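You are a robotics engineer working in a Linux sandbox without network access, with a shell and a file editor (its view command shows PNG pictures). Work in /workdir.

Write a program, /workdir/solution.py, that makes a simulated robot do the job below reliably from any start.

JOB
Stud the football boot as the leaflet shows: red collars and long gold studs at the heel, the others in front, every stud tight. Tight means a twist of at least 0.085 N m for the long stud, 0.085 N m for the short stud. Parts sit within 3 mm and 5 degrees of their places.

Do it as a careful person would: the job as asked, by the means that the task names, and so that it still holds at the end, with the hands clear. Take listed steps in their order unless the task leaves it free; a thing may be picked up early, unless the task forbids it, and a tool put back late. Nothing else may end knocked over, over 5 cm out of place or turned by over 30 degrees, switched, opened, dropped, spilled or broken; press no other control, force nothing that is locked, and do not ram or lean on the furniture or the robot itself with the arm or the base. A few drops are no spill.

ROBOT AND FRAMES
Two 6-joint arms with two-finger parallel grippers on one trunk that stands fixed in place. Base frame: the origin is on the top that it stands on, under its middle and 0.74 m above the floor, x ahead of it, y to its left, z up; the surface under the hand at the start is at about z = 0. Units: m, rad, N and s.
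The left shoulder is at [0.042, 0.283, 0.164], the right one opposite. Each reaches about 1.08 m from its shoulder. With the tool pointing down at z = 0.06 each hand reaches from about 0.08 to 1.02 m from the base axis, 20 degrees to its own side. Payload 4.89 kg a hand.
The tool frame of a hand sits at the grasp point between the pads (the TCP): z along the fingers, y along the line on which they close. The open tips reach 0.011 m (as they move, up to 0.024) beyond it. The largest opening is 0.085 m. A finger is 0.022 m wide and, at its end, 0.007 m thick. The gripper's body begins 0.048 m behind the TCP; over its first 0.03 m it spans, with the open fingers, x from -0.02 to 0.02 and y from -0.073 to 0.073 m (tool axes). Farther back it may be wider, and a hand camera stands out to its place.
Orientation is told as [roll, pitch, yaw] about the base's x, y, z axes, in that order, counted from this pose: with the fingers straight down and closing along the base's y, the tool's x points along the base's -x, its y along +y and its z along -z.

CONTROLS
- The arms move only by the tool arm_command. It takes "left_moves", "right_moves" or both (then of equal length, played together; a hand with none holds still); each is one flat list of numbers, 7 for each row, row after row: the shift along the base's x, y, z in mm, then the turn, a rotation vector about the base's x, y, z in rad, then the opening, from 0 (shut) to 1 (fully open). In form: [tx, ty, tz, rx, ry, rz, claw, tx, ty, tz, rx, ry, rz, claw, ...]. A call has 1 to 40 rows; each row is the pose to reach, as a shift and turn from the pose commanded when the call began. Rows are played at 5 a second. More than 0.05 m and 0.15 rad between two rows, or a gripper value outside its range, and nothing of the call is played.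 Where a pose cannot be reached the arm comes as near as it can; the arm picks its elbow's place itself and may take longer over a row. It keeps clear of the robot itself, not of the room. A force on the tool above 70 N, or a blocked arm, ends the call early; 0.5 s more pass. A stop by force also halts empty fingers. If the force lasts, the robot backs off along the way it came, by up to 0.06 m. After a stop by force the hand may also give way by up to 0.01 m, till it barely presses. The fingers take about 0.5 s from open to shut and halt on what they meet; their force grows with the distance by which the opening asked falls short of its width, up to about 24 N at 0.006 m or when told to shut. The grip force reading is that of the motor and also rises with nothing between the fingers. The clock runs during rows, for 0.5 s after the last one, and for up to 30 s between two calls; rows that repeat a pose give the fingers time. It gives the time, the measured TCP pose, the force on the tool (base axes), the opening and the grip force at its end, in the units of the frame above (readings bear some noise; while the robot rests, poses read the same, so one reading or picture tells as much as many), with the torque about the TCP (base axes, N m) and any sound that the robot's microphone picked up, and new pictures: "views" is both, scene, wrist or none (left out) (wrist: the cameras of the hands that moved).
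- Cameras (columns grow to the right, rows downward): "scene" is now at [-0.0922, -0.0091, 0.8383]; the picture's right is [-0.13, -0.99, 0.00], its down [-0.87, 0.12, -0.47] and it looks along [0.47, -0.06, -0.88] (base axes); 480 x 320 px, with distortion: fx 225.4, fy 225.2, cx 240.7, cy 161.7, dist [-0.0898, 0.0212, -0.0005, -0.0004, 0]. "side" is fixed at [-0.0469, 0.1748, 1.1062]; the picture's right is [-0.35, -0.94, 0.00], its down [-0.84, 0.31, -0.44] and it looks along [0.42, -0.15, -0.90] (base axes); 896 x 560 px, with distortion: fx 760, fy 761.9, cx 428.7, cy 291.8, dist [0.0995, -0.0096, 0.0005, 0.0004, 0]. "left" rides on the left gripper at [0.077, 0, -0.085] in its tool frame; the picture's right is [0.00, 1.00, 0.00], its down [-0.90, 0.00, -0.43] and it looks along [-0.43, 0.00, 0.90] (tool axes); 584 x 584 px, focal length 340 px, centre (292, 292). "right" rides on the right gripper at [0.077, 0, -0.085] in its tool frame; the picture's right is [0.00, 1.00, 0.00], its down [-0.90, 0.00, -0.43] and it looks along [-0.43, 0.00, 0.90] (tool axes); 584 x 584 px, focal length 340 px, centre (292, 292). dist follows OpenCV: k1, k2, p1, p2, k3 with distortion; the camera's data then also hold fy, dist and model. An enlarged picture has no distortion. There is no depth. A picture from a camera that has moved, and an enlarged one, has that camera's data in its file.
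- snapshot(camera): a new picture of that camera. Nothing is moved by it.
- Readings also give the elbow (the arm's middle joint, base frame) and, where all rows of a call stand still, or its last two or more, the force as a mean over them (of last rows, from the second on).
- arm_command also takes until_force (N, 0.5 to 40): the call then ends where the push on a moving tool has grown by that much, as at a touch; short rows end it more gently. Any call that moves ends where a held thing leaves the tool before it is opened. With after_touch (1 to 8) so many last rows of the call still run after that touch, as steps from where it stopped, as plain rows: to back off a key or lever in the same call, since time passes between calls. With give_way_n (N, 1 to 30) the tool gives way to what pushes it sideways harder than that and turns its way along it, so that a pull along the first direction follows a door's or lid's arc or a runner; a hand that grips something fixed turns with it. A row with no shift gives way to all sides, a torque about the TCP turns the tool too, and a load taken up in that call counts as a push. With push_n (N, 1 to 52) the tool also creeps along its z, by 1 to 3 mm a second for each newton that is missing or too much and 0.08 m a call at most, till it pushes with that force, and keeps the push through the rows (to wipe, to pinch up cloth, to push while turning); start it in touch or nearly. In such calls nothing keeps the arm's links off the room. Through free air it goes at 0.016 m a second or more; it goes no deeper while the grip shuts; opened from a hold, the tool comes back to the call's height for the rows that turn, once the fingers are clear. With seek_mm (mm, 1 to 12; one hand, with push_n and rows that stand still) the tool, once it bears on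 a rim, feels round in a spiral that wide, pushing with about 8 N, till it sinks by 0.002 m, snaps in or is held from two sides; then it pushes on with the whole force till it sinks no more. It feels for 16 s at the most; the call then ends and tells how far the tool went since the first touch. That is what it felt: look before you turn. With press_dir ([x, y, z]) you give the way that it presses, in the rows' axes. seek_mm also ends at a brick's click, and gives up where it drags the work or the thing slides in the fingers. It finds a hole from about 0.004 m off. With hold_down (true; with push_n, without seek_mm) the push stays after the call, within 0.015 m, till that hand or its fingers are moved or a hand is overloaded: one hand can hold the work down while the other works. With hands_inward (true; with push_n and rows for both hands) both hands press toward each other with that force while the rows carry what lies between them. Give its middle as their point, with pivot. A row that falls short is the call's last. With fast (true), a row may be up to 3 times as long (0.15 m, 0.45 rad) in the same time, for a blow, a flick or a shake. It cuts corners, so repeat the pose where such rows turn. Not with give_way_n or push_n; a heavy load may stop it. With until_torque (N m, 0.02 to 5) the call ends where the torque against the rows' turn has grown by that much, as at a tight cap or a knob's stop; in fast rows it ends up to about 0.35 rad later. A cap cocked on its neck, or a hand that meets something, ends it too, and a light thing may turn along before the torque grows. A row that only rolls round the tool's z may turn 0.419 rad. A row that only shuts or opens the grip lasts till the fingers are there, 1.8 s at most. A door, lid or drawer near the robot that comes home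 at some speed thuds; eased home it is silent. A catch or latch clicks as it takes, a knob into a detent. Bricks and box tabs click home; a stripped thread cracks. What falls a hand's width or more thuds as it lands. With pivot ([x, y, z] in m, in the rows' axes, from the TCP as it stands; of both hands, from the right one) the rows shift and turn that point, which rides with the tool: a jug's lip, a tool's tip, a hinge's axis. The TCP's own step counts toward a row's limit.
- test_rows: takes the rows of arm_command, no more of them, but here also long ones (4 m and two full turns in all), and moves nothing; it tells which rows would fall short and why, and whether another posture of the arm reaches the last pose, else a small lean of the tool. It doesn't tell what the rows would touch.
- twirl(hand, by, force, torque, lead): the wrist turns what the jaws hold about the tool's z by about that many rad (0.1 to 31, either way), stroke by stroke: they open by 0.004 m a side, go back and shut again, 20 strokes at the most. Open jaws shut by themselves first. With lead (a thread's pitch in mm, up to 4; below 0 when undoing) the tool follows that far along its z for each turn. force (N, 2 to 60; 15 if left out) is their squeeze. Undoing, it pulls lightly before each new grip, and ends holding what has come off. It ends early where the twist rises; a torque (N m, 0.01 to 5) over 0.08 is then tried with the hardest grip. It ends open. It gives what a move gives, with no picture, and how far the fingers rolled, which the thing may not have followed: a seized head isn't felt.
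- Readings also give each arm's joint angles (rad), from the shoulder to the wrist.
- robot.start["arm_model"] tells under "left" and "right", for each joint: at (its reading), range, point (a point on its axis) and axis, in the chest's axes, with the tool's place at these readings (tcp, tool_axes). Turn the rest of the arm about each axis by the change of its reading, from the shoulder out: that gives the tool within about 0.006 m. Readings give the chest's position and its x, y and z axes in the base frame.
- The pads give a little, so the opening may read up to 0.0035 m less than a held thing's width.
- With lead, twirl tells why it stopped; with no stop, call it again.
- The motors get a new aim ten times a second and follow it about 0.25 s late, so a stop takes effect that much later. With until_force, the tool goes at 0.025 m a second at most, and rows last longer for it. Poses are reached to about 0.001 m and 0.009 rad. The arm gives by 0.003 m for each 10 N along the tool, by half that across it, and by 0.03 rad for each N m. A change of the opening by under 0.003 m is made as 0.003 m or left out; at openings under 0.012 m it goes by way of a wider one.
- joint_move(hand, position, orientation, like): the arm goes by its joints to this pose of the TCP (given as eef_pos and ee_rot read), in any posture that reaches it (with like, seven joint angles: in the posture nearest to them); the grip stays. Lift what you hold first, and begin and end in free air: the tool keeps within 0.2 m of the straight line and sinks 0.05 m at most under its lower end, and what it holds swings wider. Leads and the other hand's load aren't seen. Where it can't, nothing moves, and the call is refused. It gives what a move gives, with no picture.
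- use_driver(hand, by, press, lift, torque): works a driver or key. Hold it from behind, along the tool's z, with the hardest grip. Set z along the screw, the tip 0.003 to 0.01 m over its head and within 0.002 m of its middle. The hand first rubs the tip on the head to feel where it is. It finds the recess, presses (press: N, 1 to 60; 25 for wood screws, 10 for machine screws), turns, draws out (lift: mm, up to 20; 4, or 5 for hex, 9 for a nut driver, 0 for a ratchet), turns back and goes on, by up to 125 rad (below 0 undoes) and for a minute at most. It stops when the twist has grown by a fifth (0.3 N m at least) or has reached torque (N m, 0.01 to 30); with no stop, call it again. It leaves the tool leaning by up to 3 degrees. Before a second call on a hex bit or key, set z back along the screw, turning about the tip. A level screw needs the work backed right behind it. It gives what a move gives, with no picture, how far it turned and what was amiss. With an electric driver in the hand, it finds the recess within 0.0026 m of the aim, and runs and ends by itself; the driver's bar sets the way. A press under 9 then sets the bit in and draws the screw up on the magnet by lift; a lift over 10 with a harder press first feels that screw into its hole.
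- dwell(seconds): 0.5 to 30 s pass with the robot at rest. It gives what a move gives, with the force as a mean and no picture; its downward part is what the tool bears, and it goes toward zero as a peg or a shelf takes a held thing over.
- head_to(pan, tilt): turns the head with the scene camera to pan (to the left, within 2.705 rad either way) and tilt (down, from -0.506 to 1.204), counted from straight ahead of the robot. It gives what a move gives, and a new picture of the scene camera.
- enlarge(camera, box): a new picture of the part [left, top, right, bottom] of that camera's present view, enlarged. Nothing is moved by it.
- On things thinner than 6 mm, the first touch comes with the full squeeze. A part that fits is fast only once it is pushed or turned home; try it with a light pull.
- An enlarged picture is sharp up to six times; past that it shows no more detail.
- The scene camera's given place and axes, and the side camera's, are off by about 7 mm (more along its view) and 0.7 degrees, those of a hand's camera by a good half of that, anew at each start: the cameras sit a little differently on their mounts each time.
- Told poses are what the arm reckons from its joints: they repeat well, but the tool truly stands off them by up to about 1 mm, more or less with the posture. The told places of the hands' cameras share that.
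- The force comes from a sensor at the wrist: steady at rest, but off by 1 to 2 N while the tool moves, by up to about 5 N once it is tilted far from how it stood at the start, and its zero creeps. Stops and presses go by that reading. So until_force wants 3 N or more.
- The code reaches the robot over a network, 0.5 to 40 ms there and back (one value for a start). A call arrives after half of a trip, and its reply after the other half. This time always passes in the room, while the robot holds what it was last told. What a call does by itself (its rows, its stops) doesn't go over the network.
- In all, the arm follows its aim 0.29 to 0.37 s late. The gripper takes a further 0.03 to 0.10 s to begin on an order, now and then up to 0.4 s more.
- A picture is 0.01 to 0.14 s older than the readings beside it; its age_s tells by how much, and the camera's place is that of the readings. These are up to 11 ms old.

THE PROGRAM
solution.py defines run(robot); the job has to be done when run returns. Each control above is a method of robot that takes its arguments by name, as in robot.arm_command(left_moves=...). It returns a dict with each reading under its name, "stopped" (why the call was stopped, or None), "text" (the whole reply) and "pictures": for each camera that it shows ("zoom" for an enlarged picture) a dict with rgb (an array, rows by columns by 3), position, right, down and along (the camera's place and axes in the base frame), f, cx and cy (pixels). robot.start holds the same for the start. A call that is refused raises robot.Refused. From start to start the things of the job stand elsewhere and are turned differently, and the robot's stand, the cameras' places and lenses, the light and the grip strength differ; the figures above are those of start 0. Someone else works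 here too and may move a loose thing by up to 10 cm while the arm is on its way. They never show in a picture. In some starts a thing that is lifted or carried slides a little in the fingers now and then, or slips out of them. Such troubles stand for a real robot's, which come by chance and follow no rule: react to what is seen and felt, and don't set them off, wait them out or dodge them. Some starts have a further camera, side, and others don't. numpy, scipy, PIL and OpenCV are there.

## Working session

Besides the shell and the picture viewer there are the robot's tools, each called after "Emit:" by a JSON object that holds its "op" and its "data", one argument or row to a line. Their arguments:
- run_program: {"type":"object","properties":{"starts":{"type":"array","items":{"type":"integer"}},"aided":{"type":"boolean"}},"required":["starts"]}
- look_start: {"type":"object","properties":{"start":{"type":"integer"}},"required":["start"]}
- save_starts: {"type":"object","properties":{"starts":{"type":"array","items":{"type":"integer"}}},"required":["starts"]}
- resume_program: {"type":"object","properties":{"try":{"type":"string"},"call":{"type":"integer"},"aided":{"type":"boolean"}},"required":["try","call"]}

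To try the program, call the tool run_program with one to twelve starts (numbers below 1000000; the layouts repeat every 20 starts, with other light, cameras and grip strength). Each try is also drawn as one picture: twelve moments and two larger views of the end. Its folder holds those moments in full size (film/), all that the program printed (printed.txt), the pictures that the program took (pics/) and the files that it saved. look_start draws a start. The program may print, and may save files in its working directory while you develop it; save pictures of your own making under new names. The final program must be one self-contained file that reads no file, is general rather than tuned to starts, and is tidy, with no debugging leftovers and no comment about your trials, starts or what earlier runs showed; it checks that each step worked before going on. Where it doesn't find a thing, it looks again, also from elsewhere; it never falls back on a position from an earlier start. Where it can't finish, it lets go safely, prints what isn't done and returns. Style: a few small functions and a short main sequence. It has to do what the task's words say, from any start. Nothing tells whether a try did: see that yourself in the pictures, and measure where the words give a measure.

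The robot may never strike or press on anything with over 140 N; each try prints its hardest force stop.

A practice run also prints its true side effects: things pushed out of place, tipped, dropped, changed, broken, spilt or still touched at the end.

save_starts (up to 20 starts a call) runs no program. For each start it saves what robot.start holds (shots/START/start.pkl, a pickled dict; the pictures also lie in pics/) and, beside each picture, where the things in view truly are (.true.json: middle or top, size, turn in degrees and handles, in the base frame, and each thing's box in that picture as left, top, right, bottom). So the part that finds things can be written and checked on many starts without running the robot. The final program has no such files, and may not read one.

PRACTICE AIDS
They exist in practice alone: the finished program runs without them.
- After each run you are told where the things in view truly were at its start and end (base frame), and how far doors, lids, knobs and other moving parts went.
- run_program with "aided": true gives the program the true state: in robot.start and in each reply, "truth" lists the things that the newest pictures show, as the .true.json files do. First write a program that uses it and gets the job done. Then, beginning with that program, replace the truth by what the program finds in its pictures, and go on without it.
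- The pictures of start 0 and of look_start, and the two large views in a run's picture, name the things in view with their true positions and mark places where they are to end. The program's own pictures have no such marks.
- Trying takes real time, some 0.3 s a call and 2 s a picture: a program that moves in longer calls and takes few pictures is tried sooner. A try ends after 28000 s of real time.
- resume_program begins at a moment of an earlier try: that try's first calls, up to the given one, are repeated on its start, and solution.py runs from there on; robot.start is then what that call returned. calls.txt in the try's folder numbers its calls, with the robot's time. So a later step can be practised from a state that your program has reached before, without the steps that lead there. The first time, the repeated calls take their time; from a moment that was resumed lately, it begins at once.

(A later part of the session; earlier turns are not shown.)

View /workdir/work/a.png

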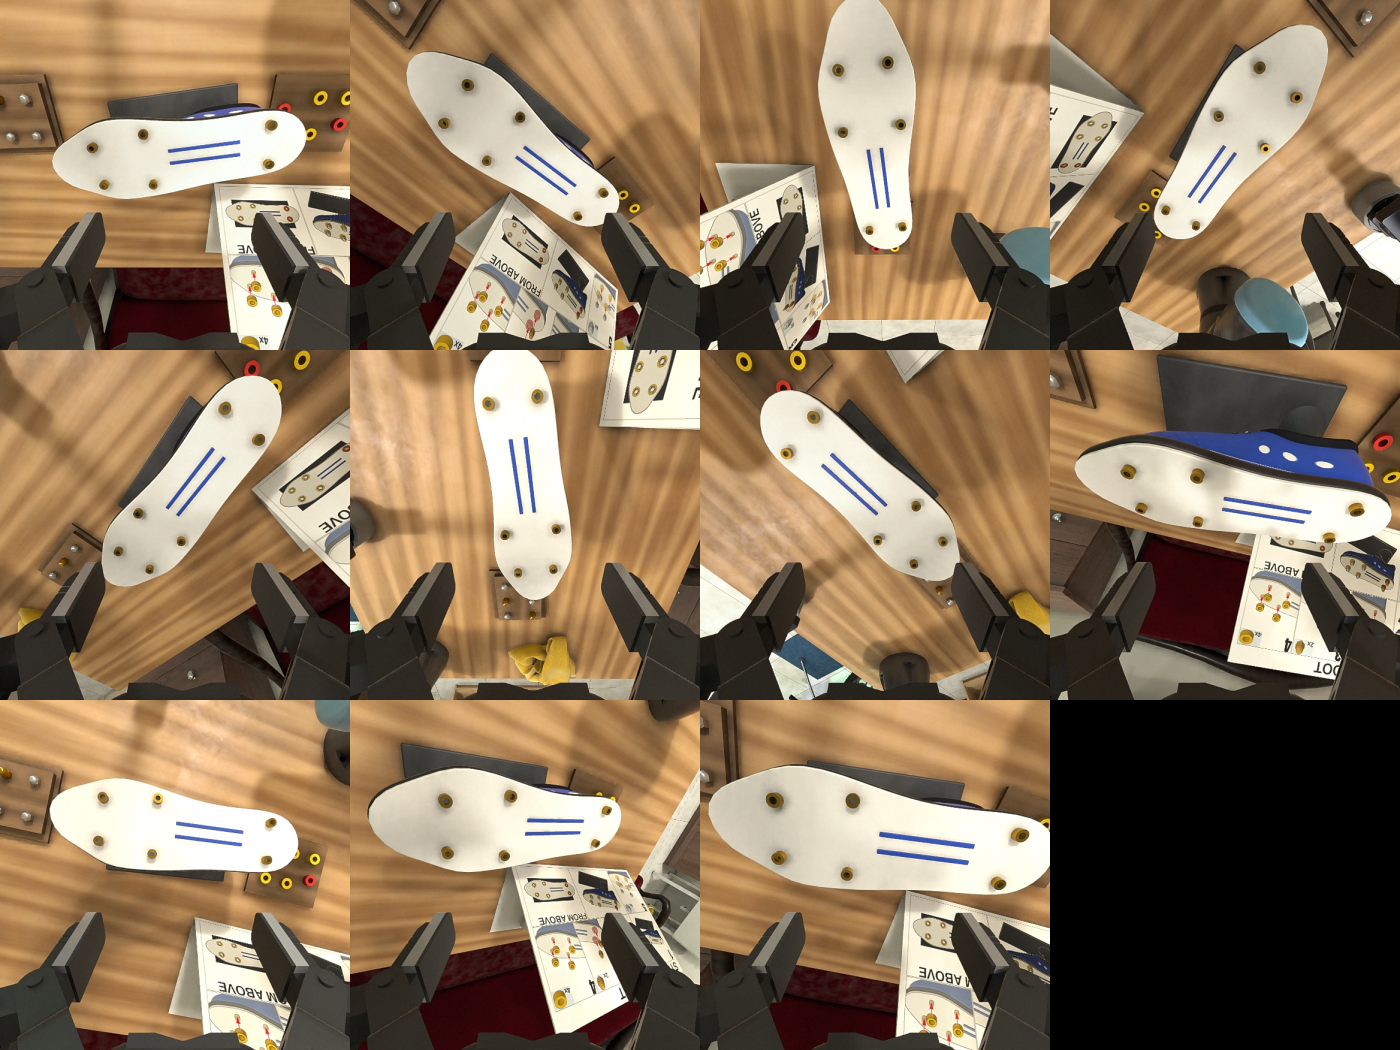

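View /workdir/work/b.png

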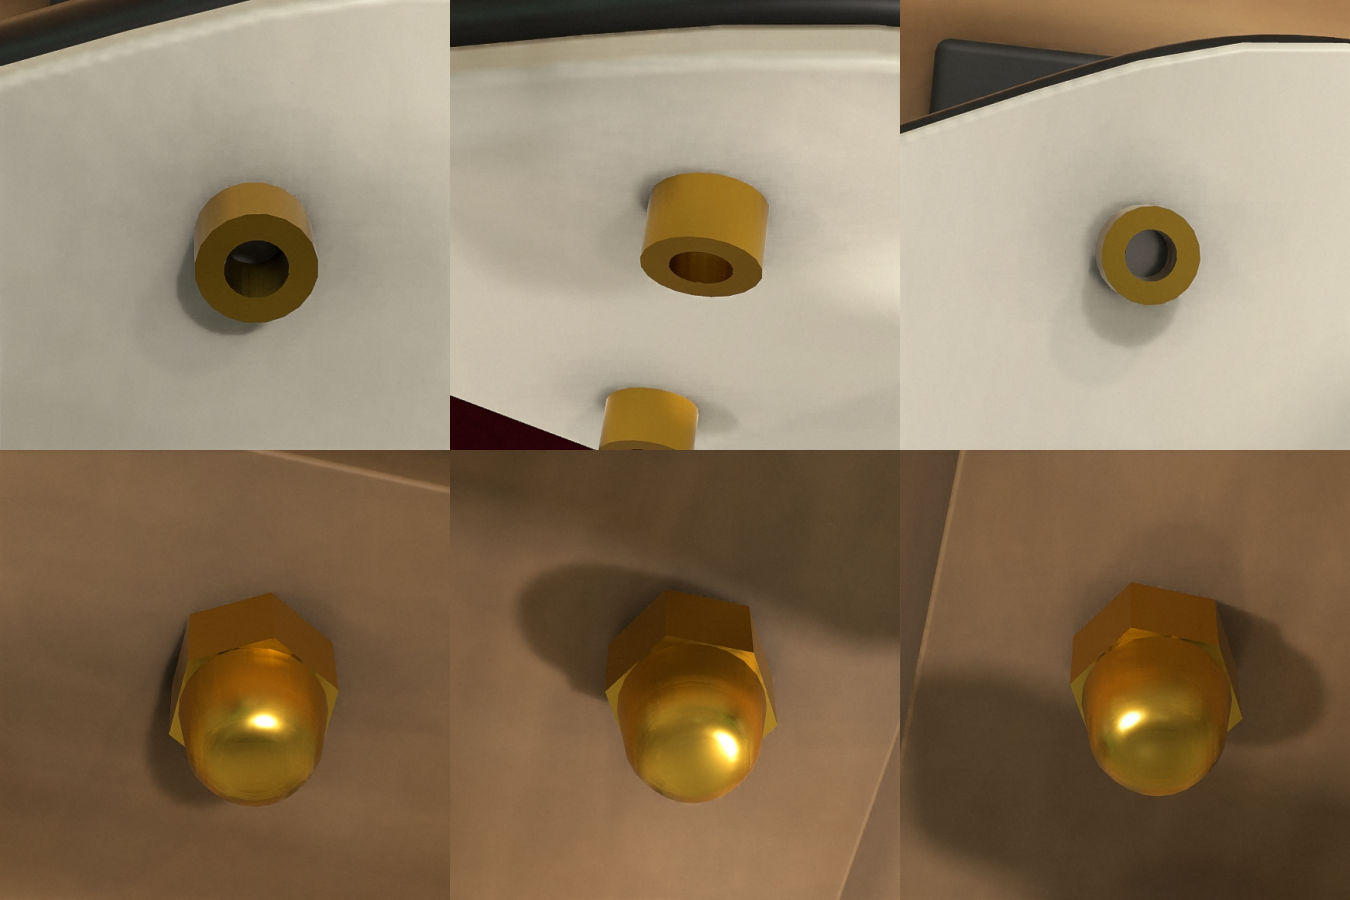

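```bash
cd /workdir; cat > work/ba1.py <<'E'
import pickle,sys,numpy as np,cv2
from scipy.spatial.transform import Rotation as Rot
from scipy.optimize import least_squares
D=pickle.load(open('runs/004_start1/data.pkl','rb'))
def proj(p,X,c=np.zeros(6)):
    A=np.array([p['right'],p['down'],p['along']]); 
    q=Rot.from_rotvec(c[3:]).inv().apply((np.atleast_2d(X)-p['position'])@A.T-c[:3])
    return np.c_[p['cx']+p['f']*q[:,0]/q[:,2],p['cy']+p['f']*q[:,1]/q[:,2]]
S0=np.array([[-.105,.021],[-.105,-.021],[.03,.03],[.03,-.03],[.085,.024],[.085,-.024]])
W=Rot.from_euler('z',-82,degrees=True).apply(np.c_[S0,np.zeros(6)])+[.352,.093,.168]
obs=[]
for d in D:
    if d[0] not in('boot',): continue
    p=d[1]; im=p['rgb'].astype(float)
    sat=(im[...,0]-im[...,2])/(im.sum(2)/3+10)
    for k,u in enumerate(proj(p,W)):
        m=(sat>0.4).astype(np.uint8)
        n,lab,st,ce=cv2.connectedComponentsWithStats(m)
        ok=[i for i in range(1,n) if 60<st[i,4]<900 and np.linalg.norm(ce[i]-u)<25]
        if not ok: continue
        i=min(ok,key=lambda i:np.linalg.norm(ce[i]-u))
        h=cv2.convexHull(np.argwhere(lab==i)[:,::-1].astype(np.int32)); M=cv2.moments(h)
        obs.append((p,k,np.array([M['m10'],M['m01']])/M['m00']))
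print(len(obs))
for off in (0,0.5):
  def res(x):
    X=x[6:].reshape(6,3)
    return np.concatenate([proj(p,X[k],x[:6])[0]-u-off for p,k,u in obs])
  r=least_squares(res,np.r_[np.zeros(6),W.ravel()],loss='soft_l1',f_scale=.5,x_scale=.001)
  print(off,r.x[:6].round(4),np.std(r.fun),np.median(abs(r.fun)))
  X=r.x[6:].reshape(6,3); print(X.round(4))
  ax=X[4:].mean(0)-X[:2].mean(0); a=np.arctan2(ax[1],ax[0]); print(np.degrees(a))
  print((Rot.from_euler('z',-a).apply(X-[.352,.093,0])*1000).round(2))
E
python3 work/ba1.py
```

```text
66
0 [-0.0028 -0.0007  0.0032 -0.0032  0.0061 -0.0016] 0.2546467918395076 0.14625740527057474
[[0.3599 0.1934 0.168 ]
 [0.3182 0.1876 0.1679]
 [0.3855 0.0675 0.168 ]
 [0.328  0.0596 0.1682]
 [0.3861 0.012  0.1679]
 [0.3425 0.006  0.1681]]
-82.09583673259726
[[-98.35  21.67 167.98]
 [-98.33 -20.45 167.95]
 [ 29.81  29.64 168.02]
 [ 29.8  -28.41 168.18]
 [ 84.89  22.63 167.91]
 [ 84.84 -21.41 168.1 ]]
0.5 [-0.0028 -0.0007  0.003  -0.0021  0.0048 -0.0007] 0.2553013651626437 0.16165382051568855
[[0.36   0.1935 0.168 ]
 [0.3183 0.1877 0.168 ]
 [0.3855 0.0675 0.1681]
 [0.3279 0.0596 0.1683]
 [0.3861 0.0119 0.1679]
 [0.3424 0.0059 0.1681]]
-82.15441265589935
[[-98.44  21.69 168.03]
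 [-98.42 -20.45 168.  ]
 [ 29.82  29.67 168.09]
 [ 29.82 -28.43 168.25]
 [ 84.97  22.66 167.94]
 [ 84.93 -21.43 168.13]]
```

```bash
cd /workdir; cat > work/m2.py <<'E'
exec(open('work/ba1.py').read().split('for off in')[0])
def res(x):
    X=x[6:].reshape(6,3)
    return np.concatenate([proj(p,X[k],x[:6])[0]-u-.5 for p,k,u in obs])
r=least_squares(res,np.r_[np.zeros(6),W.ravel()],loss='soft_l1',f_scale=.5,x_scale=.001)
c=r.x[:6]; X=r.x[6:].reshape(6,3)
ax=X[4:].mean(0)-X[:2].mean(0); a=np.arctan2(ax[1],ax[0])
O=X[2:4].mean(0)-0.030*np.array([np.cos(a),np.sin(a),0])
def ortho(p,O,a,z,w,h,res):
    gx,gy=np.meshgrid((np.arange(w)-w/2)*res,-(np.arange(h)-h/2)*res)
    P=Rot.from_euler('z',a).apply(np.c_[gx.ravel(),gy.ravel(),np.zeros(gx.size)])+[O[0],O[1],z]
    u=(proj(p,P,c)-.5).astype(np.float32).reshape(h,w,2)
    return cv2.remap(p['rgb'],u[...,0],u[...,1],cv2.INTER_CUBIC)
ims=[ortho(d[1],O,a,0.165,1500,600,0.0002) for d in D if d[0]=='boot']
med=np.median(ims,0).astype(np.uint8)
cv2.imwrite('work/sole.png',med[:,:,::-1])
b=med[...,2].astype(float); m=(b>150).astype(np.uint8)
for x in list(range(-136,-120,2))+list(range(-120,125,8))+list(range(124,140,2)):
    col=np.where(m[:,750+x*5])[0]
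    if len(col): print(x,(300-col.min())/5,(300-col.max())/5,end=' | ')
print()
bl=((med[...,2].astype(int)-med[...,0])>50).astype(np.uint8)
n,lab,st,ce=cv2.connectedComponentsWithStats(bl)
for s in st[1:]:
    if s[4]>500: print('stripe x',(s[0]-750)/5,(s[0]+s[2]-750)/5,'y',(300-s[1])/5,(300-s[1]-s[3])/5)
# zoom of socket top plane
z=[d[1] for d in D if d[0]=='sockz']
T=[ortho(p,X[5],0,0.171,450,450,0.00004) for p in z]
zz=[d[1] for d in D if d[0]=='studz']
T+=[ortho(p,[.309,-.192],0,0.020,450,450,0.00006) for p in zz]
cv2.imwrite('work/b.png',np.vstack([np.hstack(T[:3]),np.hstack(T[3:])])[:,:,::-1])
pickle.dump((c,X),open('work/c004.pkl','wb'))
E
python3 work/m2.py
```

```text
66
-136 5.4 -5.2 | -134 11.2 -11.4 | -132 14.8 -15.2 | -130 18.2 -18.4 | -128 20.4 -20.8 | -126 22.6 -23.0 | -124 24.4 -24.6 | -122 25.8 -26.2 | -120 27.4 -27.6 | -112 31.2 -31.4 | -104 33.0 -33.4 | -96 34.4 -34.2 | -88 35.2 -34.6 | -80 35.6 -34.6 | -72 36.2 -34.2 | -64 36.4 -33.8 | -56 36.8 -33.6 | -48 37.2 -33.4 | -40 37.8 -33.6 | -32 38.4 -33.8 | -24 39.2 -34.2 | -16 40.2 -34.8 | -8 41.4 -35.8 | 0 42.4 -37.0 | 8 43.4 -38.2 | 16 44.4 -39.6 | 24 45.0 -41.2 | 32 45.6 -42.6 | 40 46.0 -44.0 | 48 46.2 -45.0 | 56 46.2 -46.0 | 64 45.8 -46.0 | 72 44.4 -45.4 | 80 42.0 -44.0 | 88 38.6 -41.6 | 96 34.6 -38.2 | 104 30.4 -34.8 | 112 26.4 -31.0 | 120 21.8 -27.0 | 124 19.0 -24.6 | 126 16.8 -22.8 | 128 14.6 -21.2 | 130 12.2 -19.0 | 132 8.6 -16.2 | 134 5.0 -13.4 | 136 -2.8 -5.8 | 
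stripe x -68.4 7.8 y 9.2 5.0
stripe x -68.2 7.8 y -5.0 -9.0
```

View /workdir/work/sole.png

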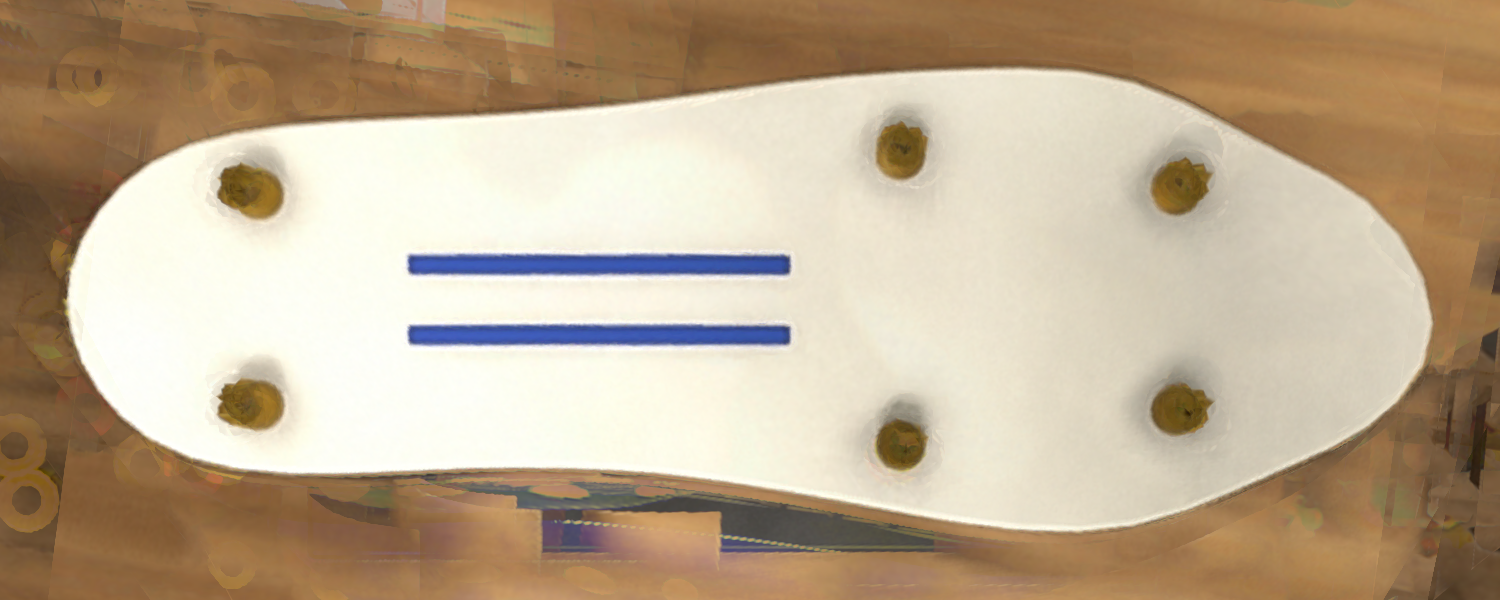

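View /workdir/work/b.png

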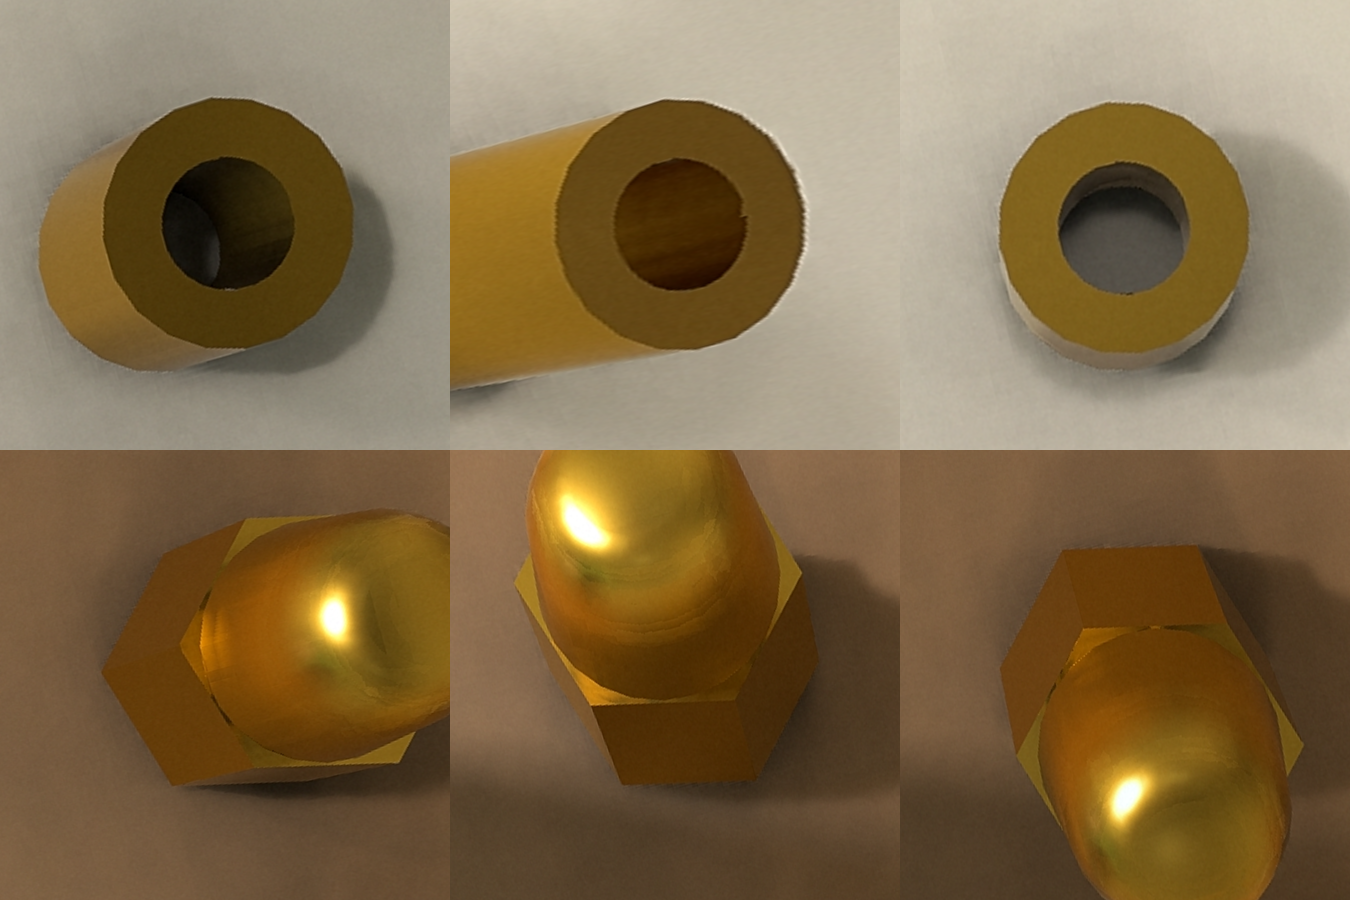

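```bash
cd /workdir; python3 - <<'E'
import pickle,numpy as np
from scipy.spatial.transform import Rotation as Rot
for s in range(0,20):
    st=pickle.load(open(f'shots/{s}/start.pkl','rb'))
    o=[]
    for side in('left','right'):
        p=st['pictures'][side]; R=Rot.from_euler('xyz',st[side+'_ee_rot']).as_matrix()@np.diag([-1,1,-1])
        o+=[(R.T@(p['position']-st[side+'_eef_pos'])).round(4),(R.T@p['along']).round(2),p['f'],p['rgb'].shape[0],'dist' in p]
    print(s,*o,st['pictures']['scene']['f'],st['arm_model']['left']['point'][0], st['left_ee_rot'])
E
cat > work/core.py <<'E'
import cv2
import numpy as np
from scipy.ndimage import map_coordinates
from scipy.optimize import least_squares
from scipy.spatial.transform import Rotation as Rot

MM = 0.001
UP = np.array([0.0, 0.0, 1.0])
SOLE_Z = 165 * MM
SOCKETS = np.array([[-98.2, 21, 0], [-98.2, -21, 0], [30, 29, 0], [30, -29, 0], [85, 22, 0], [85, -22, 0]]) * MM
SOLE = np.array([(-137, 0), (-134, 11), (-128, 20.5), (-120, 27.5), (-104, 33), (-88, 35), (-48, 37), (-24, 39), (16, 44.5),
                 (48, 46), (64, 46), (80, 42), (104, 30.5), (124, 19), (132, 8.5), (136, -4), (132, -16), (120, -27),
                 (104, -35), (80, -44), (60, -46), (40, -44), (0, -37), (-32, -34), (-88, -34.5), (-104, -33),
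                 (-120, -27.5), (-128, -20.5), (-134, -11)]) * MM
STRIPES = [np.array([(-68, y - 2), (8, y - 2), (8, y + 2), (-68, y + 2)]) * MM for y in (-7, 7)]


def yawed(angle):
    return Rot.from_rotvec(angle * UP)


def ring(radius, z, corners=32):
    a = np.arange(corners) * 2 * np.pi / corners
    return np.c_[radius * np.cos(a), radius * np.sin(a), np.full(corners, z)] * MM


def place(points, pose):
    return Rot.from_rotvec(pose[3:]).apply(points) + pose[:3]


SOCKET = np.vstack([ring(4.97, 0), ring(4.97, 6)])
COLLAR = np.vstack([ring(10.2, 0), ring(10.2, 9)])
HEXTOP = ring(8.08, 8, 6)


class View:
    def __init__(self, picture, mount=np.zeros(6)):
        self.picture, self.rgb = picture, picture['rgb']
        told = np.array([picture[k] for k in ('right', 'down', 'along')])
        self.axes = Rot.from_rotvec(mount[3:]).as_matrix().T @ told
        self.eye = picture['position'] + mount[:3] @ told

    def project(self, points):
        p = self.picture
        q = (points - self.eye) @ self.axes.T
        xy = q[..., :2] / np.maximum(q[..., 2:], 1e-3)
        if 'dist' in p:
            k1, k2, p1, p2, k3 = p['dist']
            x, y = np.moveaxis(xy, -1, 0)
            r2 = x * x + y * y
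            xy = xy * (1 + r2 * (k1 + r2 * (k2 + r2 * k3)))[..., None] + np.stack(
                [2 * p1 * x * y + p2 * (r2 + 2 * x * x), p1 * (r2 + 2 * y * y) + 2 * p2 * x * y], -1)
        return xy * (p['f'], p.get('fy', p['f'])) + (p['cx'] - 0.5, p['cy'] - 0.5)

    def scale(self, point):
        return self.picture['f'] / ((point - self.eye) @ self.axes[2])

    def plan(self, middle, half, step):
        """The level plane through middle as seen from above: image, mask of what is seen, and the pixels' places."""
        ticks = np.arange(-half, half + step / 2, step)
        grid = np.stack([*np.meshgrid(ticks, ticks), np.zeros((len(ticks),) * 2)], -1) + middle
        px = np.clip(self.project(grid), -9, 9999).astype(np.float32)
        seen = ((px >= 0) & (px <= np.array(self.rgb.shape[1::-1]) - 1)).all(-1)
        rgb = cv2.GaussianBlur(self.rgb, (0, 0), max(0.3, 0.4 * step * abs(self.scale(middle))))
        return cv2.remap(rgb, px, None, cv2.INTER_LINEAR), seen, grid


def tint(rgb, weights):
    return np.log(rgb.astype(np.float32) + 12) @ np.float32(weights)


RED, YELLOW, SILVER = (1, -1, 0), (0, 1, -1), (-1, 0, 1)


def outline(view, shape, pose, count=72):
    """Points of a convex shape on its outline in the picture, and the outward normals there."""
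    px = view.project(place(shape, pose))
    hull = cv2.convexHull(px.astype(np.float32), returnPoints=False).ravel()
    hull = np.r_[hull, hull[0]]
    sides = np.diff(px[hull], axis=0)
    run = np.r_[0, np.cumsum(np.linalg.norm(sides, axis=1))]
    at = (np.arange(count) + 0.5) / count * run[-1]
    points = np.stack([np.interp(at, run, c) for c in shape[hull].T], 1)
    normals = sides[np.searchsorted(run, at) - 1] @ [[0, -1], [1, 0]]
    return points, normals / np.linalg.norm(normals, axis=1, keepdims=True)


def fit(view, colour, shape, pose, free, search):
    pose, free = np.array(pose, float), list(free)
    per_mm = view.scale(pose[:3]) * MM
    image = cv2.GaussianBlur(tint(view.rgb, colour), (0, 0), max(0.7, 0.12 * per_mm))
    sample = lambda im, px: map_coordinates(im, [px[..., 1], px[..., 0]], order=1, mode='nearest')
    points, normals = outline(view, shape, pose)
    px = view.project(place(points, pose))
    reach = max(1.5, 0.5 * per_mm)
    ticks = np.arange(-search / MM * per_mm, search / MM * per_mm + 1e-6, reach / 2)
    shifts = np.stack(np.meshgrid(ticks, ticks), -1).reshape(-1, 1, 2)
    step = sample(image, px + shifts - reach * normals) - sample(image, px + shifts + reach * normals)
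    edges, weight = px + shifts[np.clip(step, -0.1, 0.6).sum(1).argmax()], np.ones(len(px))
    for reach in (1.0, 0.7, 0.5, 0.4, 0.4, 0.4):
        def misses(values):
            pose[free] = values
            return ((view.project(place(points, pose)) - edges) * normals).sum(1) * weight / per_mm
        pose[free] = least_squares(misses, pose[free], loss='cauchy', f_scale=0.15 * reach / 0.4,
                                   x_scale=np.array([1, 1, 1, 100, 100, 100])[free] * MM).x
        points, normals = outline(view, shape, pose)
        px = view.project(place(points, pose))
        offsets = np.linspace(-1, 1, 41) * max(2.5, reach * per_mm)
        gap = max(0.7, 0.12 * per_mm)
        line = px[:, None] + offsets[:, None] * normals[:, None]
        drop = sample(image, line - gap * normals[:, None]) - sample(image, line + gap * normals[:, None])
        best = offsets[drop.argmax(1)]
        edges, weight = px + best[:, None] * normals, np.clip(drop.max(1) / 0.12, 0.01, 1)
    return pose, np.mean((abs(best) < max(1.0, 0.25 * per_mm)) & (weight > 0.6))


def find_boot(view, middle=(0.3, 0.03), half=0.42, step=2.5 * MM):
    rgb, seen, grid = view.plan(np.r_[middle[:2], SOLE_Z], half, step)
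    white = np.log(rgb.min(2).astype(np.float32) + 20)
    white[~seen] = white[seen].mean()
    size, best = int(0.15 / step), (-1, None)
    for yaw in np.radians(np.arange(0, 360, 3)):
        def drawn(*polygons):
            mask = np.zeros((2 * size + 1,) * 2, np.uint8)
            for p in polygons:
                p = yawed(yaw).apply(np.c_[p, np.zeros(len(p))])[:, :2] / step + size
                cv2.fillPoly(mask, [np.int32(p * 16)], 1, shift=4)
            return mask
        sole, stripes = drawn(SOLE), drawn(*STRIPES)
        area = cv2.dilate(sole, np.ones((7, 7), np.uint8))
        match = cv2.matchTemplate(white, np.float32(sole - stripes), cv2.TM_CCOEFF_NORMED, mask=np.float32(area))
        _, score, _, (u, v) = cv2.minMaxLoc(np.nan_to_num(match, nan=0, posinf=0, neginf=0))
        if score > best[0]:
            best = score, np.r_[grid[v + size, u + size], 0, 0, yaw]
    return best
E
cat > work/t1.py <<'E'
import sys,time,pickle,json; sys.path.insert(0,'work')
from core import *
for s in range(20):
    st=pickle.load(open(f'shots/{s}/start.pkl','rb'))
    t=[t for t in json.load(open(f'shots/{s}/pics/000_scene.true.json'))['things'] if t['name']=='football boot'][0]
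    t0=time.time(); sc,p=find_boot(View(st['pictures']['scene']))
    print(s,round(sc,2),((p[:2]-t['centre'][:2])*1000).round(),round((np.degrees(p[5])-t['yaw']+180)%360-180),round(time.time()-t0,1))
D=pickle.load(open('runs/004_start1/data.pkl','rb'))
for d in D[:11]:
    v=View(d[1]); t0=time.time(); sc,p=find_boot(v,(.35,.09),0.25)
    print(round(sc,2),p.round(3),[round(fit(v,YELLOW,SOCKET,np.r_[s,0,0,0],[0,1],.008)[1],2) for s in place(SOCKETS,p)],round(time.time()-t0,1))
E
python3 work/t1.py | sed 's/np.float64//g'
```

```text
0 [ 0.0772  0.0011 -0.0845] [-0.43  0.    0.9 ] 339.5 584 False [ 0.0764 -0.0005 -0.0846] [-0.43  0.    0.9 ] 339.5 584 False 225.4 [0.06, 0.42, 0.0] [0.0, -0.001, 0.001]
1 [ 0.0776 -0.0002 -0.0845] [-0.43  0.    0.9 ] 339.5 584 False [ 0.0765  0.0005 -0.0844] [-0.43  0.    0.9 ] 339.5 584 False 243.1 [0.06, 0.42, 0.0] [0.0, 0.0, 0.0]
2 [ 0.0766  0.0007 -0.0843] [-0.43 -0.    0.9 ] 339.5 584 False [ 0.0762 -0.0007 -0.0844] [-0.43 -0.    0.9 ] 339.5 584 False 206.6 [0.06, 0.42, 0.0] [0.0, 0.0, 0.002]
3 [ 0.0758  0.0003 -0.0844] [-0.43 -0.    0.9 ] 339.5 584 False [ 0.0773 -0.0005 -0.0848] [-0.43 -0.    0.9 ] 339.5 584 False 242.9 [0.06, 0.42, 0.0] [0.0, 0.0, 0.0]
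4 [ 0.0763  0.0003 -0.0846] [-0.43  0.    0.9 ] 339.5 584 False [ 0.0767 -0.0009 -0.0843] [-0.43  0.    0.9 ] 339.5 584 False 251.0 [0.06, 0.42, 0.0] [0.0, 0.0, 0.0]
5 [ 0.0761 -0.0009 -0.0846] [-0.43  0.    0.9 ] 339.5 584 False [ 0.0775  0.0004 -0.0846] [-0.43  0.    0.9 ] 339.5 584 False 275.1 [0.06, 0.42, 0.0] [0.0, -0.002, 0.002]
6 [ 0.0759  0.0003 -0.0845] [-0.43 -0.    0.9 ] 339.5 584 False [ 0.0773 -0.0006 -0.0847] [-0.43 -0.    0.9 ] 339.5 584 False 261.2 [0.06, 0.42, 0.0] [0.0, 0.0, 0.002]
7 [ 0.0755 -0.0006 -0.0836] [-0.43 -0.    0.9 ] 339.5 584 False [ 0.0773 -0.0001 -0.0832] [-0.43 -0.    0.9 ] 339.5 584 False 245.7 [0.06, 0.42, 0.0] [0.0, 0.0, 0.0]
8 [ 0.0775 -0.0009 -0.0844] [-0.43  0.    0.9 ] 339.5 584 False [ 0.0769  0.0008 -0.0848] [-0.43  0.    0.9 ] 339.5 584 False 253.2 [0.06, 0.42, 0.0] [-0.002, 0.0, 0.001]
9 [ 0.0761 -0.0007 -0.0845] [-0.43  0.    0.9 ] 339.5 584 False [ 0.0775  0.     -0.0845] [-0.43  0.    0.9 ] 339.5 584 False 262.6 [0.06, 0.42, 0.0] [0.0, 0.0, 0.0]
10 [ 0.0764  0.0008 -0.0844] [-0.43  0.    0.9 ] 339.5 584 False [ 0.0764 -0.0005 -0.0844] [-0.43  0.    0.9 ] 339.5 584 False 208.8 [0.06, 0.42, 0.0] [0.0, 0.0, 0.0]
11 [ 0.0772 -0.0003 -0.0844] [-0.43  0.    0.9 ] 339.5 584 False [ 0.0765  0.0003 -0.0845] [-0.43  0.    0.9 ] 339.5 584 False 239.9 [0.06, 0.42, 0.0] [0.0, 0.002, 0.002]
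12 [ 0.0775  0.     -0.0844] [-0.43  0.    0.9 ] 339.5 584 False [ 0.0761  0.0003 -0.0845] [-0.43  0.    0.9 ] 339.5 584 False 254.7 [0.06, 0.42, 0.0] [0.0, 0.0, 0.0]
13 [ 0.0765  0.0003 -0.0845] [-0.43 -0.    0.9 ] 339.5 584 False [ 0.0776 -0.0005 -0.0846] [-0.43 -0.    0.9 ] 339.5 584 False 256.8 [0.06, 0.42, 0.0] [0.0, 0.0, 0.0]
14 [ 0.0775 -0.0006 -0.0845] [-0.43  0.    0.9 ] 339.5 584 False [ 0.0767  0.0007 -0.0844] [-0.43  0.    0.9 ] 339.5 584 False 223.6 [0.06, 0.42, 0.0] [0.0, 0.0, 0.0]
15 [ 0.0761 -0.0006 -0.0843] [-0.43  0.    0.9 ] 339.5 584 False [ 0.0776 -0.0002 -0.0846] [-0.43  0.    0.9 ] 339.5 584 False 272.6 [0.06, 0.42, 0.0] [0.0, 0.0, 0.0]
16 [ 0.0762  0.0009 -0.0847] [-0.43 -0.    0.9 ] 339.5 584 False [ 0.0767 -0.0011 -0.0846] [-0.43 -0.    0.9 ] 339.5 584 False 266.6 [0.06, 0.42, 0.0] [0.0, 0.0, 0.0]
17 [ 0.0768 -0.0006 -0.0848] [-0.43 -0.    0.9 ] 339.5 584 False [ 0.0772  0.0003 -0.0848] [-0.43  0.    0.9 ] 339.5 584 False 254.8 [0.06, 0.42, 0.0] [0.0, 0.0, 0.0]
18 [ 0.0772  0.0009 -0.0845] [-0.43  0.    0.9 ] 339.5 584 False [ 0.0762 -0.0003 -0.0846] [-0.43  0.    0.9 ] 339.5 584 False 275.2 [0.06, 0.42, 0.0] [0.0, 0.0, 0.0]
19 [ 0.0768 -0.001  -0.0847] [-0.43  0.    0.9 ] 339.5 584 False [ 0.0774  0.0006 -0.0844] [-0.43  0.    0.9 ] 339.5 584 False 211.4 [0.06, 0.42, 0.0] [0.0, -0.004, 0.0]
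0 0.86 [-11.  -9.] -1 1.3
1 0.73 [  3. -13.] 1 1.3
2 0.78 [ 6. -4.] -1 1.4
3 0.83 [11. -5.] -1 1.3
4 0.84 [-5. -2.] -1 1.3
5 0.81 [-8.  5.] -1 1.3
6 0.81 [-13. -11.] 0 1.3
7 0.79 [ 8. 10.] 1 1.3
8 0.81 [2. 4.] 1 1.3
9 0.83 [-12.   7.] -1 1.3
10 0.83 [-10. -14.] 0 1.3
11 0.84 [ 5. -5.] 0 1.3
12 0.81 [ 3. -3.] -1 1.3
13 0.8 [4. 7.] 0 1.3
14 0.85 [-16.  -3.] 1 1.3
15 0.83 [4. 1.] 1 1.3
16 0.83 [-7. -1.] 0 1.3
17 0.8 [ -1. -12.] -1 1.3
18 0.81 [4. 2.] 0 1.3
19 0.85 [ 7. -2.] -2 1.3
0.73 [0.353 0.095 0.165 0.    0.    4.869] [(0.68), (0.74), (0.74), (0.57), (0.68), (0.9)] 0.8
0.71 [0.353 0.093 0.165 0.    0.    4.869] [(0.53), (0.6), (0.74), (0.64), (0.79), (0.61)] 0.8
0.72 [0.35  0.095 0.165 0.    0.    4.869] [(0.49), (0.5), (0.57), (0.71), (0.65), (0.81)] 0.8
0.71 [0.353 0.093 0.165 0.    0.    4.869] [(0.56), (0.43), (0.64), (0.85), (0.64), (0.83)] 0.8
0.73 [0.355 0.095 0.165 0.    0.    4.869] [(0.72), (0.61), (0.75), (0.76), (0.58), (0.83)] 0.9
0.73 [0.355 0.093 0.165 0.    0.    4.869] [(0.72), (0.72), (0.75), (0.83), (0.65), (0.67)] 0.9
0.71 [0.355 0.093 0.165 0.    0.    4.869] [(0.71), (0.74), (0.72), (0.86), (0.83), (0.62)] 0.9
0.59 [0.35  0.095 0.165 0.    0.    4.869] [(0.68), (0.58), (0.61), (0.82), (0.68), (0.83)] 0.8
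0.75 [0.353 0.095 0.165 0.    0.    4.869] [(0.76), (0.68), (1.0), (0.96), (0.62), (0.88)] 0.9
0.69 [0.353 0.095 0.165 0.    0.    4.869] [(0.53), (0.47), (0.75), (0.89), (0.81), (0.62)] 0.9
0.71 [0.353 0.095 0.165 0.    0.    4.869] [(0.69), (0.9), (0.81), (0.64), (0.86), (0.85)] 0.9
```

```bash
cd /workdir; python3 - <<'E'
s=open('work/core.py').read()
s=s.replace('''    return np.log(rgb.astype(np.float32) + 12) @ np.float32(weights)''','''    return (rgb / (np.float32(ground) + 5)) @ np.float32(weights)''').replace('def tint(rgb, weights):','def tint(rgb, weights, ground):')
s=s.replace('''    image = cv2.GaussianBlur(tint(view.rgb, colour), (0, 0), max(0.7, 0.12 * per_mm))
    sample = lambda im, px: map_coordinates(im, [px[..., 1], px[..., 0]], order=1, mode='nearest')
    points, normals = outline(view, shape, pose)
    px = view.project(place(points, pose))
''','''    sample = lambda im, px: map_coordinates(im, [px[..., 1], px[..., 0]], order=1, mode='nearest')
    points, normals = outline(view, shape, pose)
    px = view.project(place(points, pose))
    ground = [np.median(sample(view.rgb[..., c], px + 5 * per_mm * normals)) for c in range(3)]
    image = cv2.GaussianBlur(tint(view.rgb, colour, ground), (0, 0), max(0.7, 0.12 * per_mm))
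''').replace('np.clip(step, -0.1, 0.6)','np.clip(step, -0.05, 0.3)').replace('drop.max(1) / 0.12','drop.max(1) / 0.06')
s=s.replace('''    def __init__(self, picture, mount=np.zeros(6)):
        self.picture, self.rgb = picture, picture['rgb']
        told = np.array([picture[k] for k in ('right', 'down', 'along')])
        self.axes = Rot.from_rotvec(mount[3:]).as_matrix().T @ told
        self.eye = picture['position'] + mount[:3] @ told
''','''    def __init__(self, picture, tcp=None, mount=None):
        self.picture, self.rgb, self.tcp = picture, picture['rgb'], tcp
        self.eye, self.axes = picture['position'], np.array([picture[k] for k in ('right', 'down', 'along')])
        if mount is not None:
            self.eye, self.axes = tcp + mount[:3] @ self.axes, Rot.from_rotvec(mount[3:]).as_matrix() @ self.axes
''')
open('work/core.py','w').write(s)
E
cat > work/t2.py <<'E'
import sys,time,pickle,json; sys.path.insert(0,'work')
from core import *
np.set_printoptions(suppress=True,linewidth=200)
D=pickle.load(open('runs/004_start1/data.pkl','rb'))
obs=[]
for d in D[:11]:
    v=View(d[1]); sc,p=find_boot(v,(.35,.09),0.25)
    F=[fit(v,YELLOW,SOCKET,np.r_[s,0,0,0],[0,1],.008) for s in place(SOCKETS,p)]
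    print([float(round(f[1],2)) for f in F])
    obs.append((d[1],np.array(d[2]),v.project(np.array([f[0][:3]+.003*UP for f in F]))))
m0=np.r_[v.axes@(v.eye-obs[-1][1]),0,0,0]
for sel in (range(11),range(7),[0,2,5]):
  def res(x):
    X=place(SOCKETS,np.r_[x[6:8],.168,0,0,x[8]])
    return np.concatenate([(View(p,t,x[:6]).project(X)-u).ravel() for p,t,u in [obs[i] for i in sel]])
  r=least_squares(res,np.r_[m0,p[:2],p[5]],loss='soft_l1',f_scale=.3,x_scale=.001)
  print((r.x*1000).round(2),np.std(r.fun),np.median(abs(r.fun)))
def res(x):
    X=x[6:].reshape(6,3)
    return np.concatenate([(View(p,t,x[:6]).project(X)-u).ravel() for p,t,u in obs])
r=least_squares(res,np.r_[r.x[:6],place(SOCKETS,np.r_[r.x[6:8],.168,0,0,r.x[8]]).ravel()],loss='soft_l1',f_scale=.3,x_scale=.001)
X=r.x[6:].reshape(6,3); ax=X[4:].mean(0)-X[:2].mean(0); a=np.arctan2(ax[1],ax[0])
print((r.x[:6]*1000).round(2),np.std(r.fun));print((yawed(-a).apply(X-[.352,.093,0])*1000).round(2))
E
python3 work/t2.py
```

```text
[1.0, 0.94, 1.0, 0.93, 1.0, 1.0]
[1.0, 1.0, 1.0, 0.9, 0.99, 0.65]
[0.99, 1.0, 0.85, 0.71, 0.9, 1.0]
[1.0, 0.96, 0.85, 0.64, 0.81, 0.62]
[0.99, 0.78, 1.0, 1.0, 1.0, 1.0]
[0.97, 0.72, 1.0, 1.0, 1.0, 1.0]
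[0.67, 0.69, 0.92, 0.93, 1.0, 1.0]
[1.0, 1.0, 1.0, 1.0, 1.0, 1.0]
[0.85, 0.83, 1.0, 0.68, 0.89, 0.96]
[1.0, 0.94, 1.0, 0.99, 0.99, 0.79]
[1.0, 0.99, 1.0, 0.94, 1.0, 0.94]
[  -2.38  -33.51 -106.23    0.71   -3.66    3.73  352.37   92.67 4851.55] 0.3041747786392784 0.1868157342453287
[  -8.1   -32.61 -106.04   -1.73  -36.27   71.09  352.39   92.74 4926.53] 0.31431020851108676 0.13778845301095544
[ -50.63  -14.94  -97.85   -4.78 -306.89  636.96  352.44   93.24 5552.82] 0.12051426869950008 0.08406744773576236
[  -2.27  -33.13 -106.34   -0.35   -3.2     3.37] 0.27108706597939
[[-97.7   21.35 168.35]
 [-97.69 -20.64 168.43]
 [ 30.26  29.34 168.33]
 [ 30.31 -28.73 168.41]
 [ 85.27  22.36 168.39]
 [ 85.35 -21.65 168.38]]
```

```bash
cd /workdir; cat > work/t3.py <<'E'
import sys,time,pickle,json,glob; sys.path.insert(0,'work')
from core import *
for s in range(20):
    th={}
    for f in glob.glob(f'shots/{s}/pics/*.true.json'):
        for t in json.load(open(f))['things']: th[(t['name'],tuple(t['centre']))]=t
    th=list(th.values())
    b=[t for t in th if t['name']=='football boot'][0]
    P=place(np.c_[SOLE,np.zeros(len(SOLE))],np.r_[b['centre'],0,0,np.radians(b['yaw'])])[:,:2].astype(np.float32)
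    o=[]
    for key in ('collar',' stud'):
        T=[t for t in th if t['name'].endswith(key)]
        d=[-cv2.pointPolygonTest(P,tuple(t['centre'][:2]),True) for t in T]
        C=np.array([t['centre'] for t in T]); dd=np.linalg.norm(C[:,None]-C,axis=2)+np.eye(6)
        o.append((sorted(int(x*1000) for x in d)[:3],int(dd.min()*1000),C[:,:2].min(0),C[:,:2].max(0), sorted(set(t['yaw'] for t in T)) if key==' stud' else sorted(set(t['centre'][2] for t in T))))
    print(s,*o[0],'|',*o[1])
E
python3 work/t3.py
```

```text
0 [65, 66, 108] 45 [0.249 0.182] [0.31  0.273] [0.014] | [99, 122, 143] 44 [ 0.258 -0.333] [ 0.322 -0.241] [-87.0]
1 [47, 61, 104] 42 [0.305 0.275] [0.365 0.377] [0.014] | [102, 116, 147] 45 [ 0.308 -0.237] [ 0.371 -0.145] [-88.0]
2 [78, 86, 122] 39 [0.243 0.235] [0.315 0.325] [0.014] | [81, 89, 126] 44 [ 0.247 -0.283] [ 0.308 -0.193] [-91.0]
3 [143, 154, 188] 44 [0.249 0.217] [0.317 0.312] [0.014] | [117, 143, 159] 44 [ 0.254 -0.264] [ 0.323 -0.169] [-84.0]
4 [71, 92, 116] 40 [0.255 0.335] [0.315 0.441] [0.014] | [76, 76, 119] 44 [ 0.251 -0.164] [ 0.322 -0.068] [-97.0]
5 [72, 106, 133] 44 [0.194 0.219] [0.265 0.344] [0.014] | [132, 158, 173] 44 [ 0.211 -0.283] [ 0.271 -0.193] [-90.0]
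6 [109, 118, 153] 45 [0.248 0.239] [0.31  0.331] [0.014] | [52, 77, 97] 44 [ 0.246 -0.29 ] [ 0.314 -0.195] [-84.0]
7 [77, 82, 122] 45 [0.305 0.21 ] [0.365 0.304] [0.014] | [222, 230, 267] 45 [ 0.296 -0.264] [ 0.357 -0.174] [-90.0]
8 [129, 138, 160] 39 [0.302 0.176] [0.362 0.283] [0.014] | [180, 189, 225] 45 [ 0.304 -0.314] [ 0.365 -0.223] [-90.0]
9 [78, 80, 123] 37 [0.199 0.184] [0.265 0.278] [0.014] | [59, 74, 104] 44 [ 0.197 -0.313] [ 0.266 -0.217] [-96.0]
10 [121, 153, 176] 42 [0.203 0.175] [0.274 0.283] [0.014] | [108, 133, 153] 45 [ 0.196 -0.305] [ 0.26  -0.213] [-88.0]
11 [115, 131, 162] 44 [0.199 0.188] [0.259 0.283] [0.014] | [229, 232, 274] 44 [ 0.204 -0.331] [ 0.267 -0.24 ] [-89.0]
12 [71, 81, 115] 44 [0.248 0.209] [0.322 0.308] [0.014] | [64, 91, 109] 45 [ 0.25  -0.278] [ 0.31  -0.188] [-90.0]
13 [171, 186, 207] 44 [0.255 0.185] [0.315 0.275] [0.014] | [109, 132, 152] 44 [ 0.246 -0.332] [ 0.313 -0.238] [-94.0]
14 [52, 73, 108] 45 [0.311 0.173] [0.371 0.274] [0.014] | [84, 99, 129] 45 [ 0.302 -0.323] [ 0.363 -0.232] [-91.0]
15 [92, 109, 137] 44 [0.248 0.226] [0.318 0.322] [0.014] | [71, 98, 115] 44 [ 0.255 -0.285] [ 0.315 -0.195] [-90.0]
16 [252, 256, 297] 41 [0.236 0.235] [0.315 0.325] [0.014] | [68, 78, 111] 44 [ 0.247 -0.261] [ 0.307 -0.171] [-90.0]
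17 [213, 223, 257] 45 [0.255 0.235] [0.318 0.326] [0.014] | [111, 111, 155] 44 [ 0.253 -0.263] [ 0.317 -0.17 ] [-87.0]
18 [124, 146, 185] 45 [0.246 0.175] [0.328 0.284] [0.014] | [102, 132, 145] 45 [ 0.252 -0.307] [ 0.313 -0.216] [-89.0]
19 [79, 88, 123] 44 [0.205 0.135] [0.265 0.225] [0.014] | [80, 106, 124] 45 [ 0.195 -0.374] [ 0.255 -0.284] [-90.0]
```

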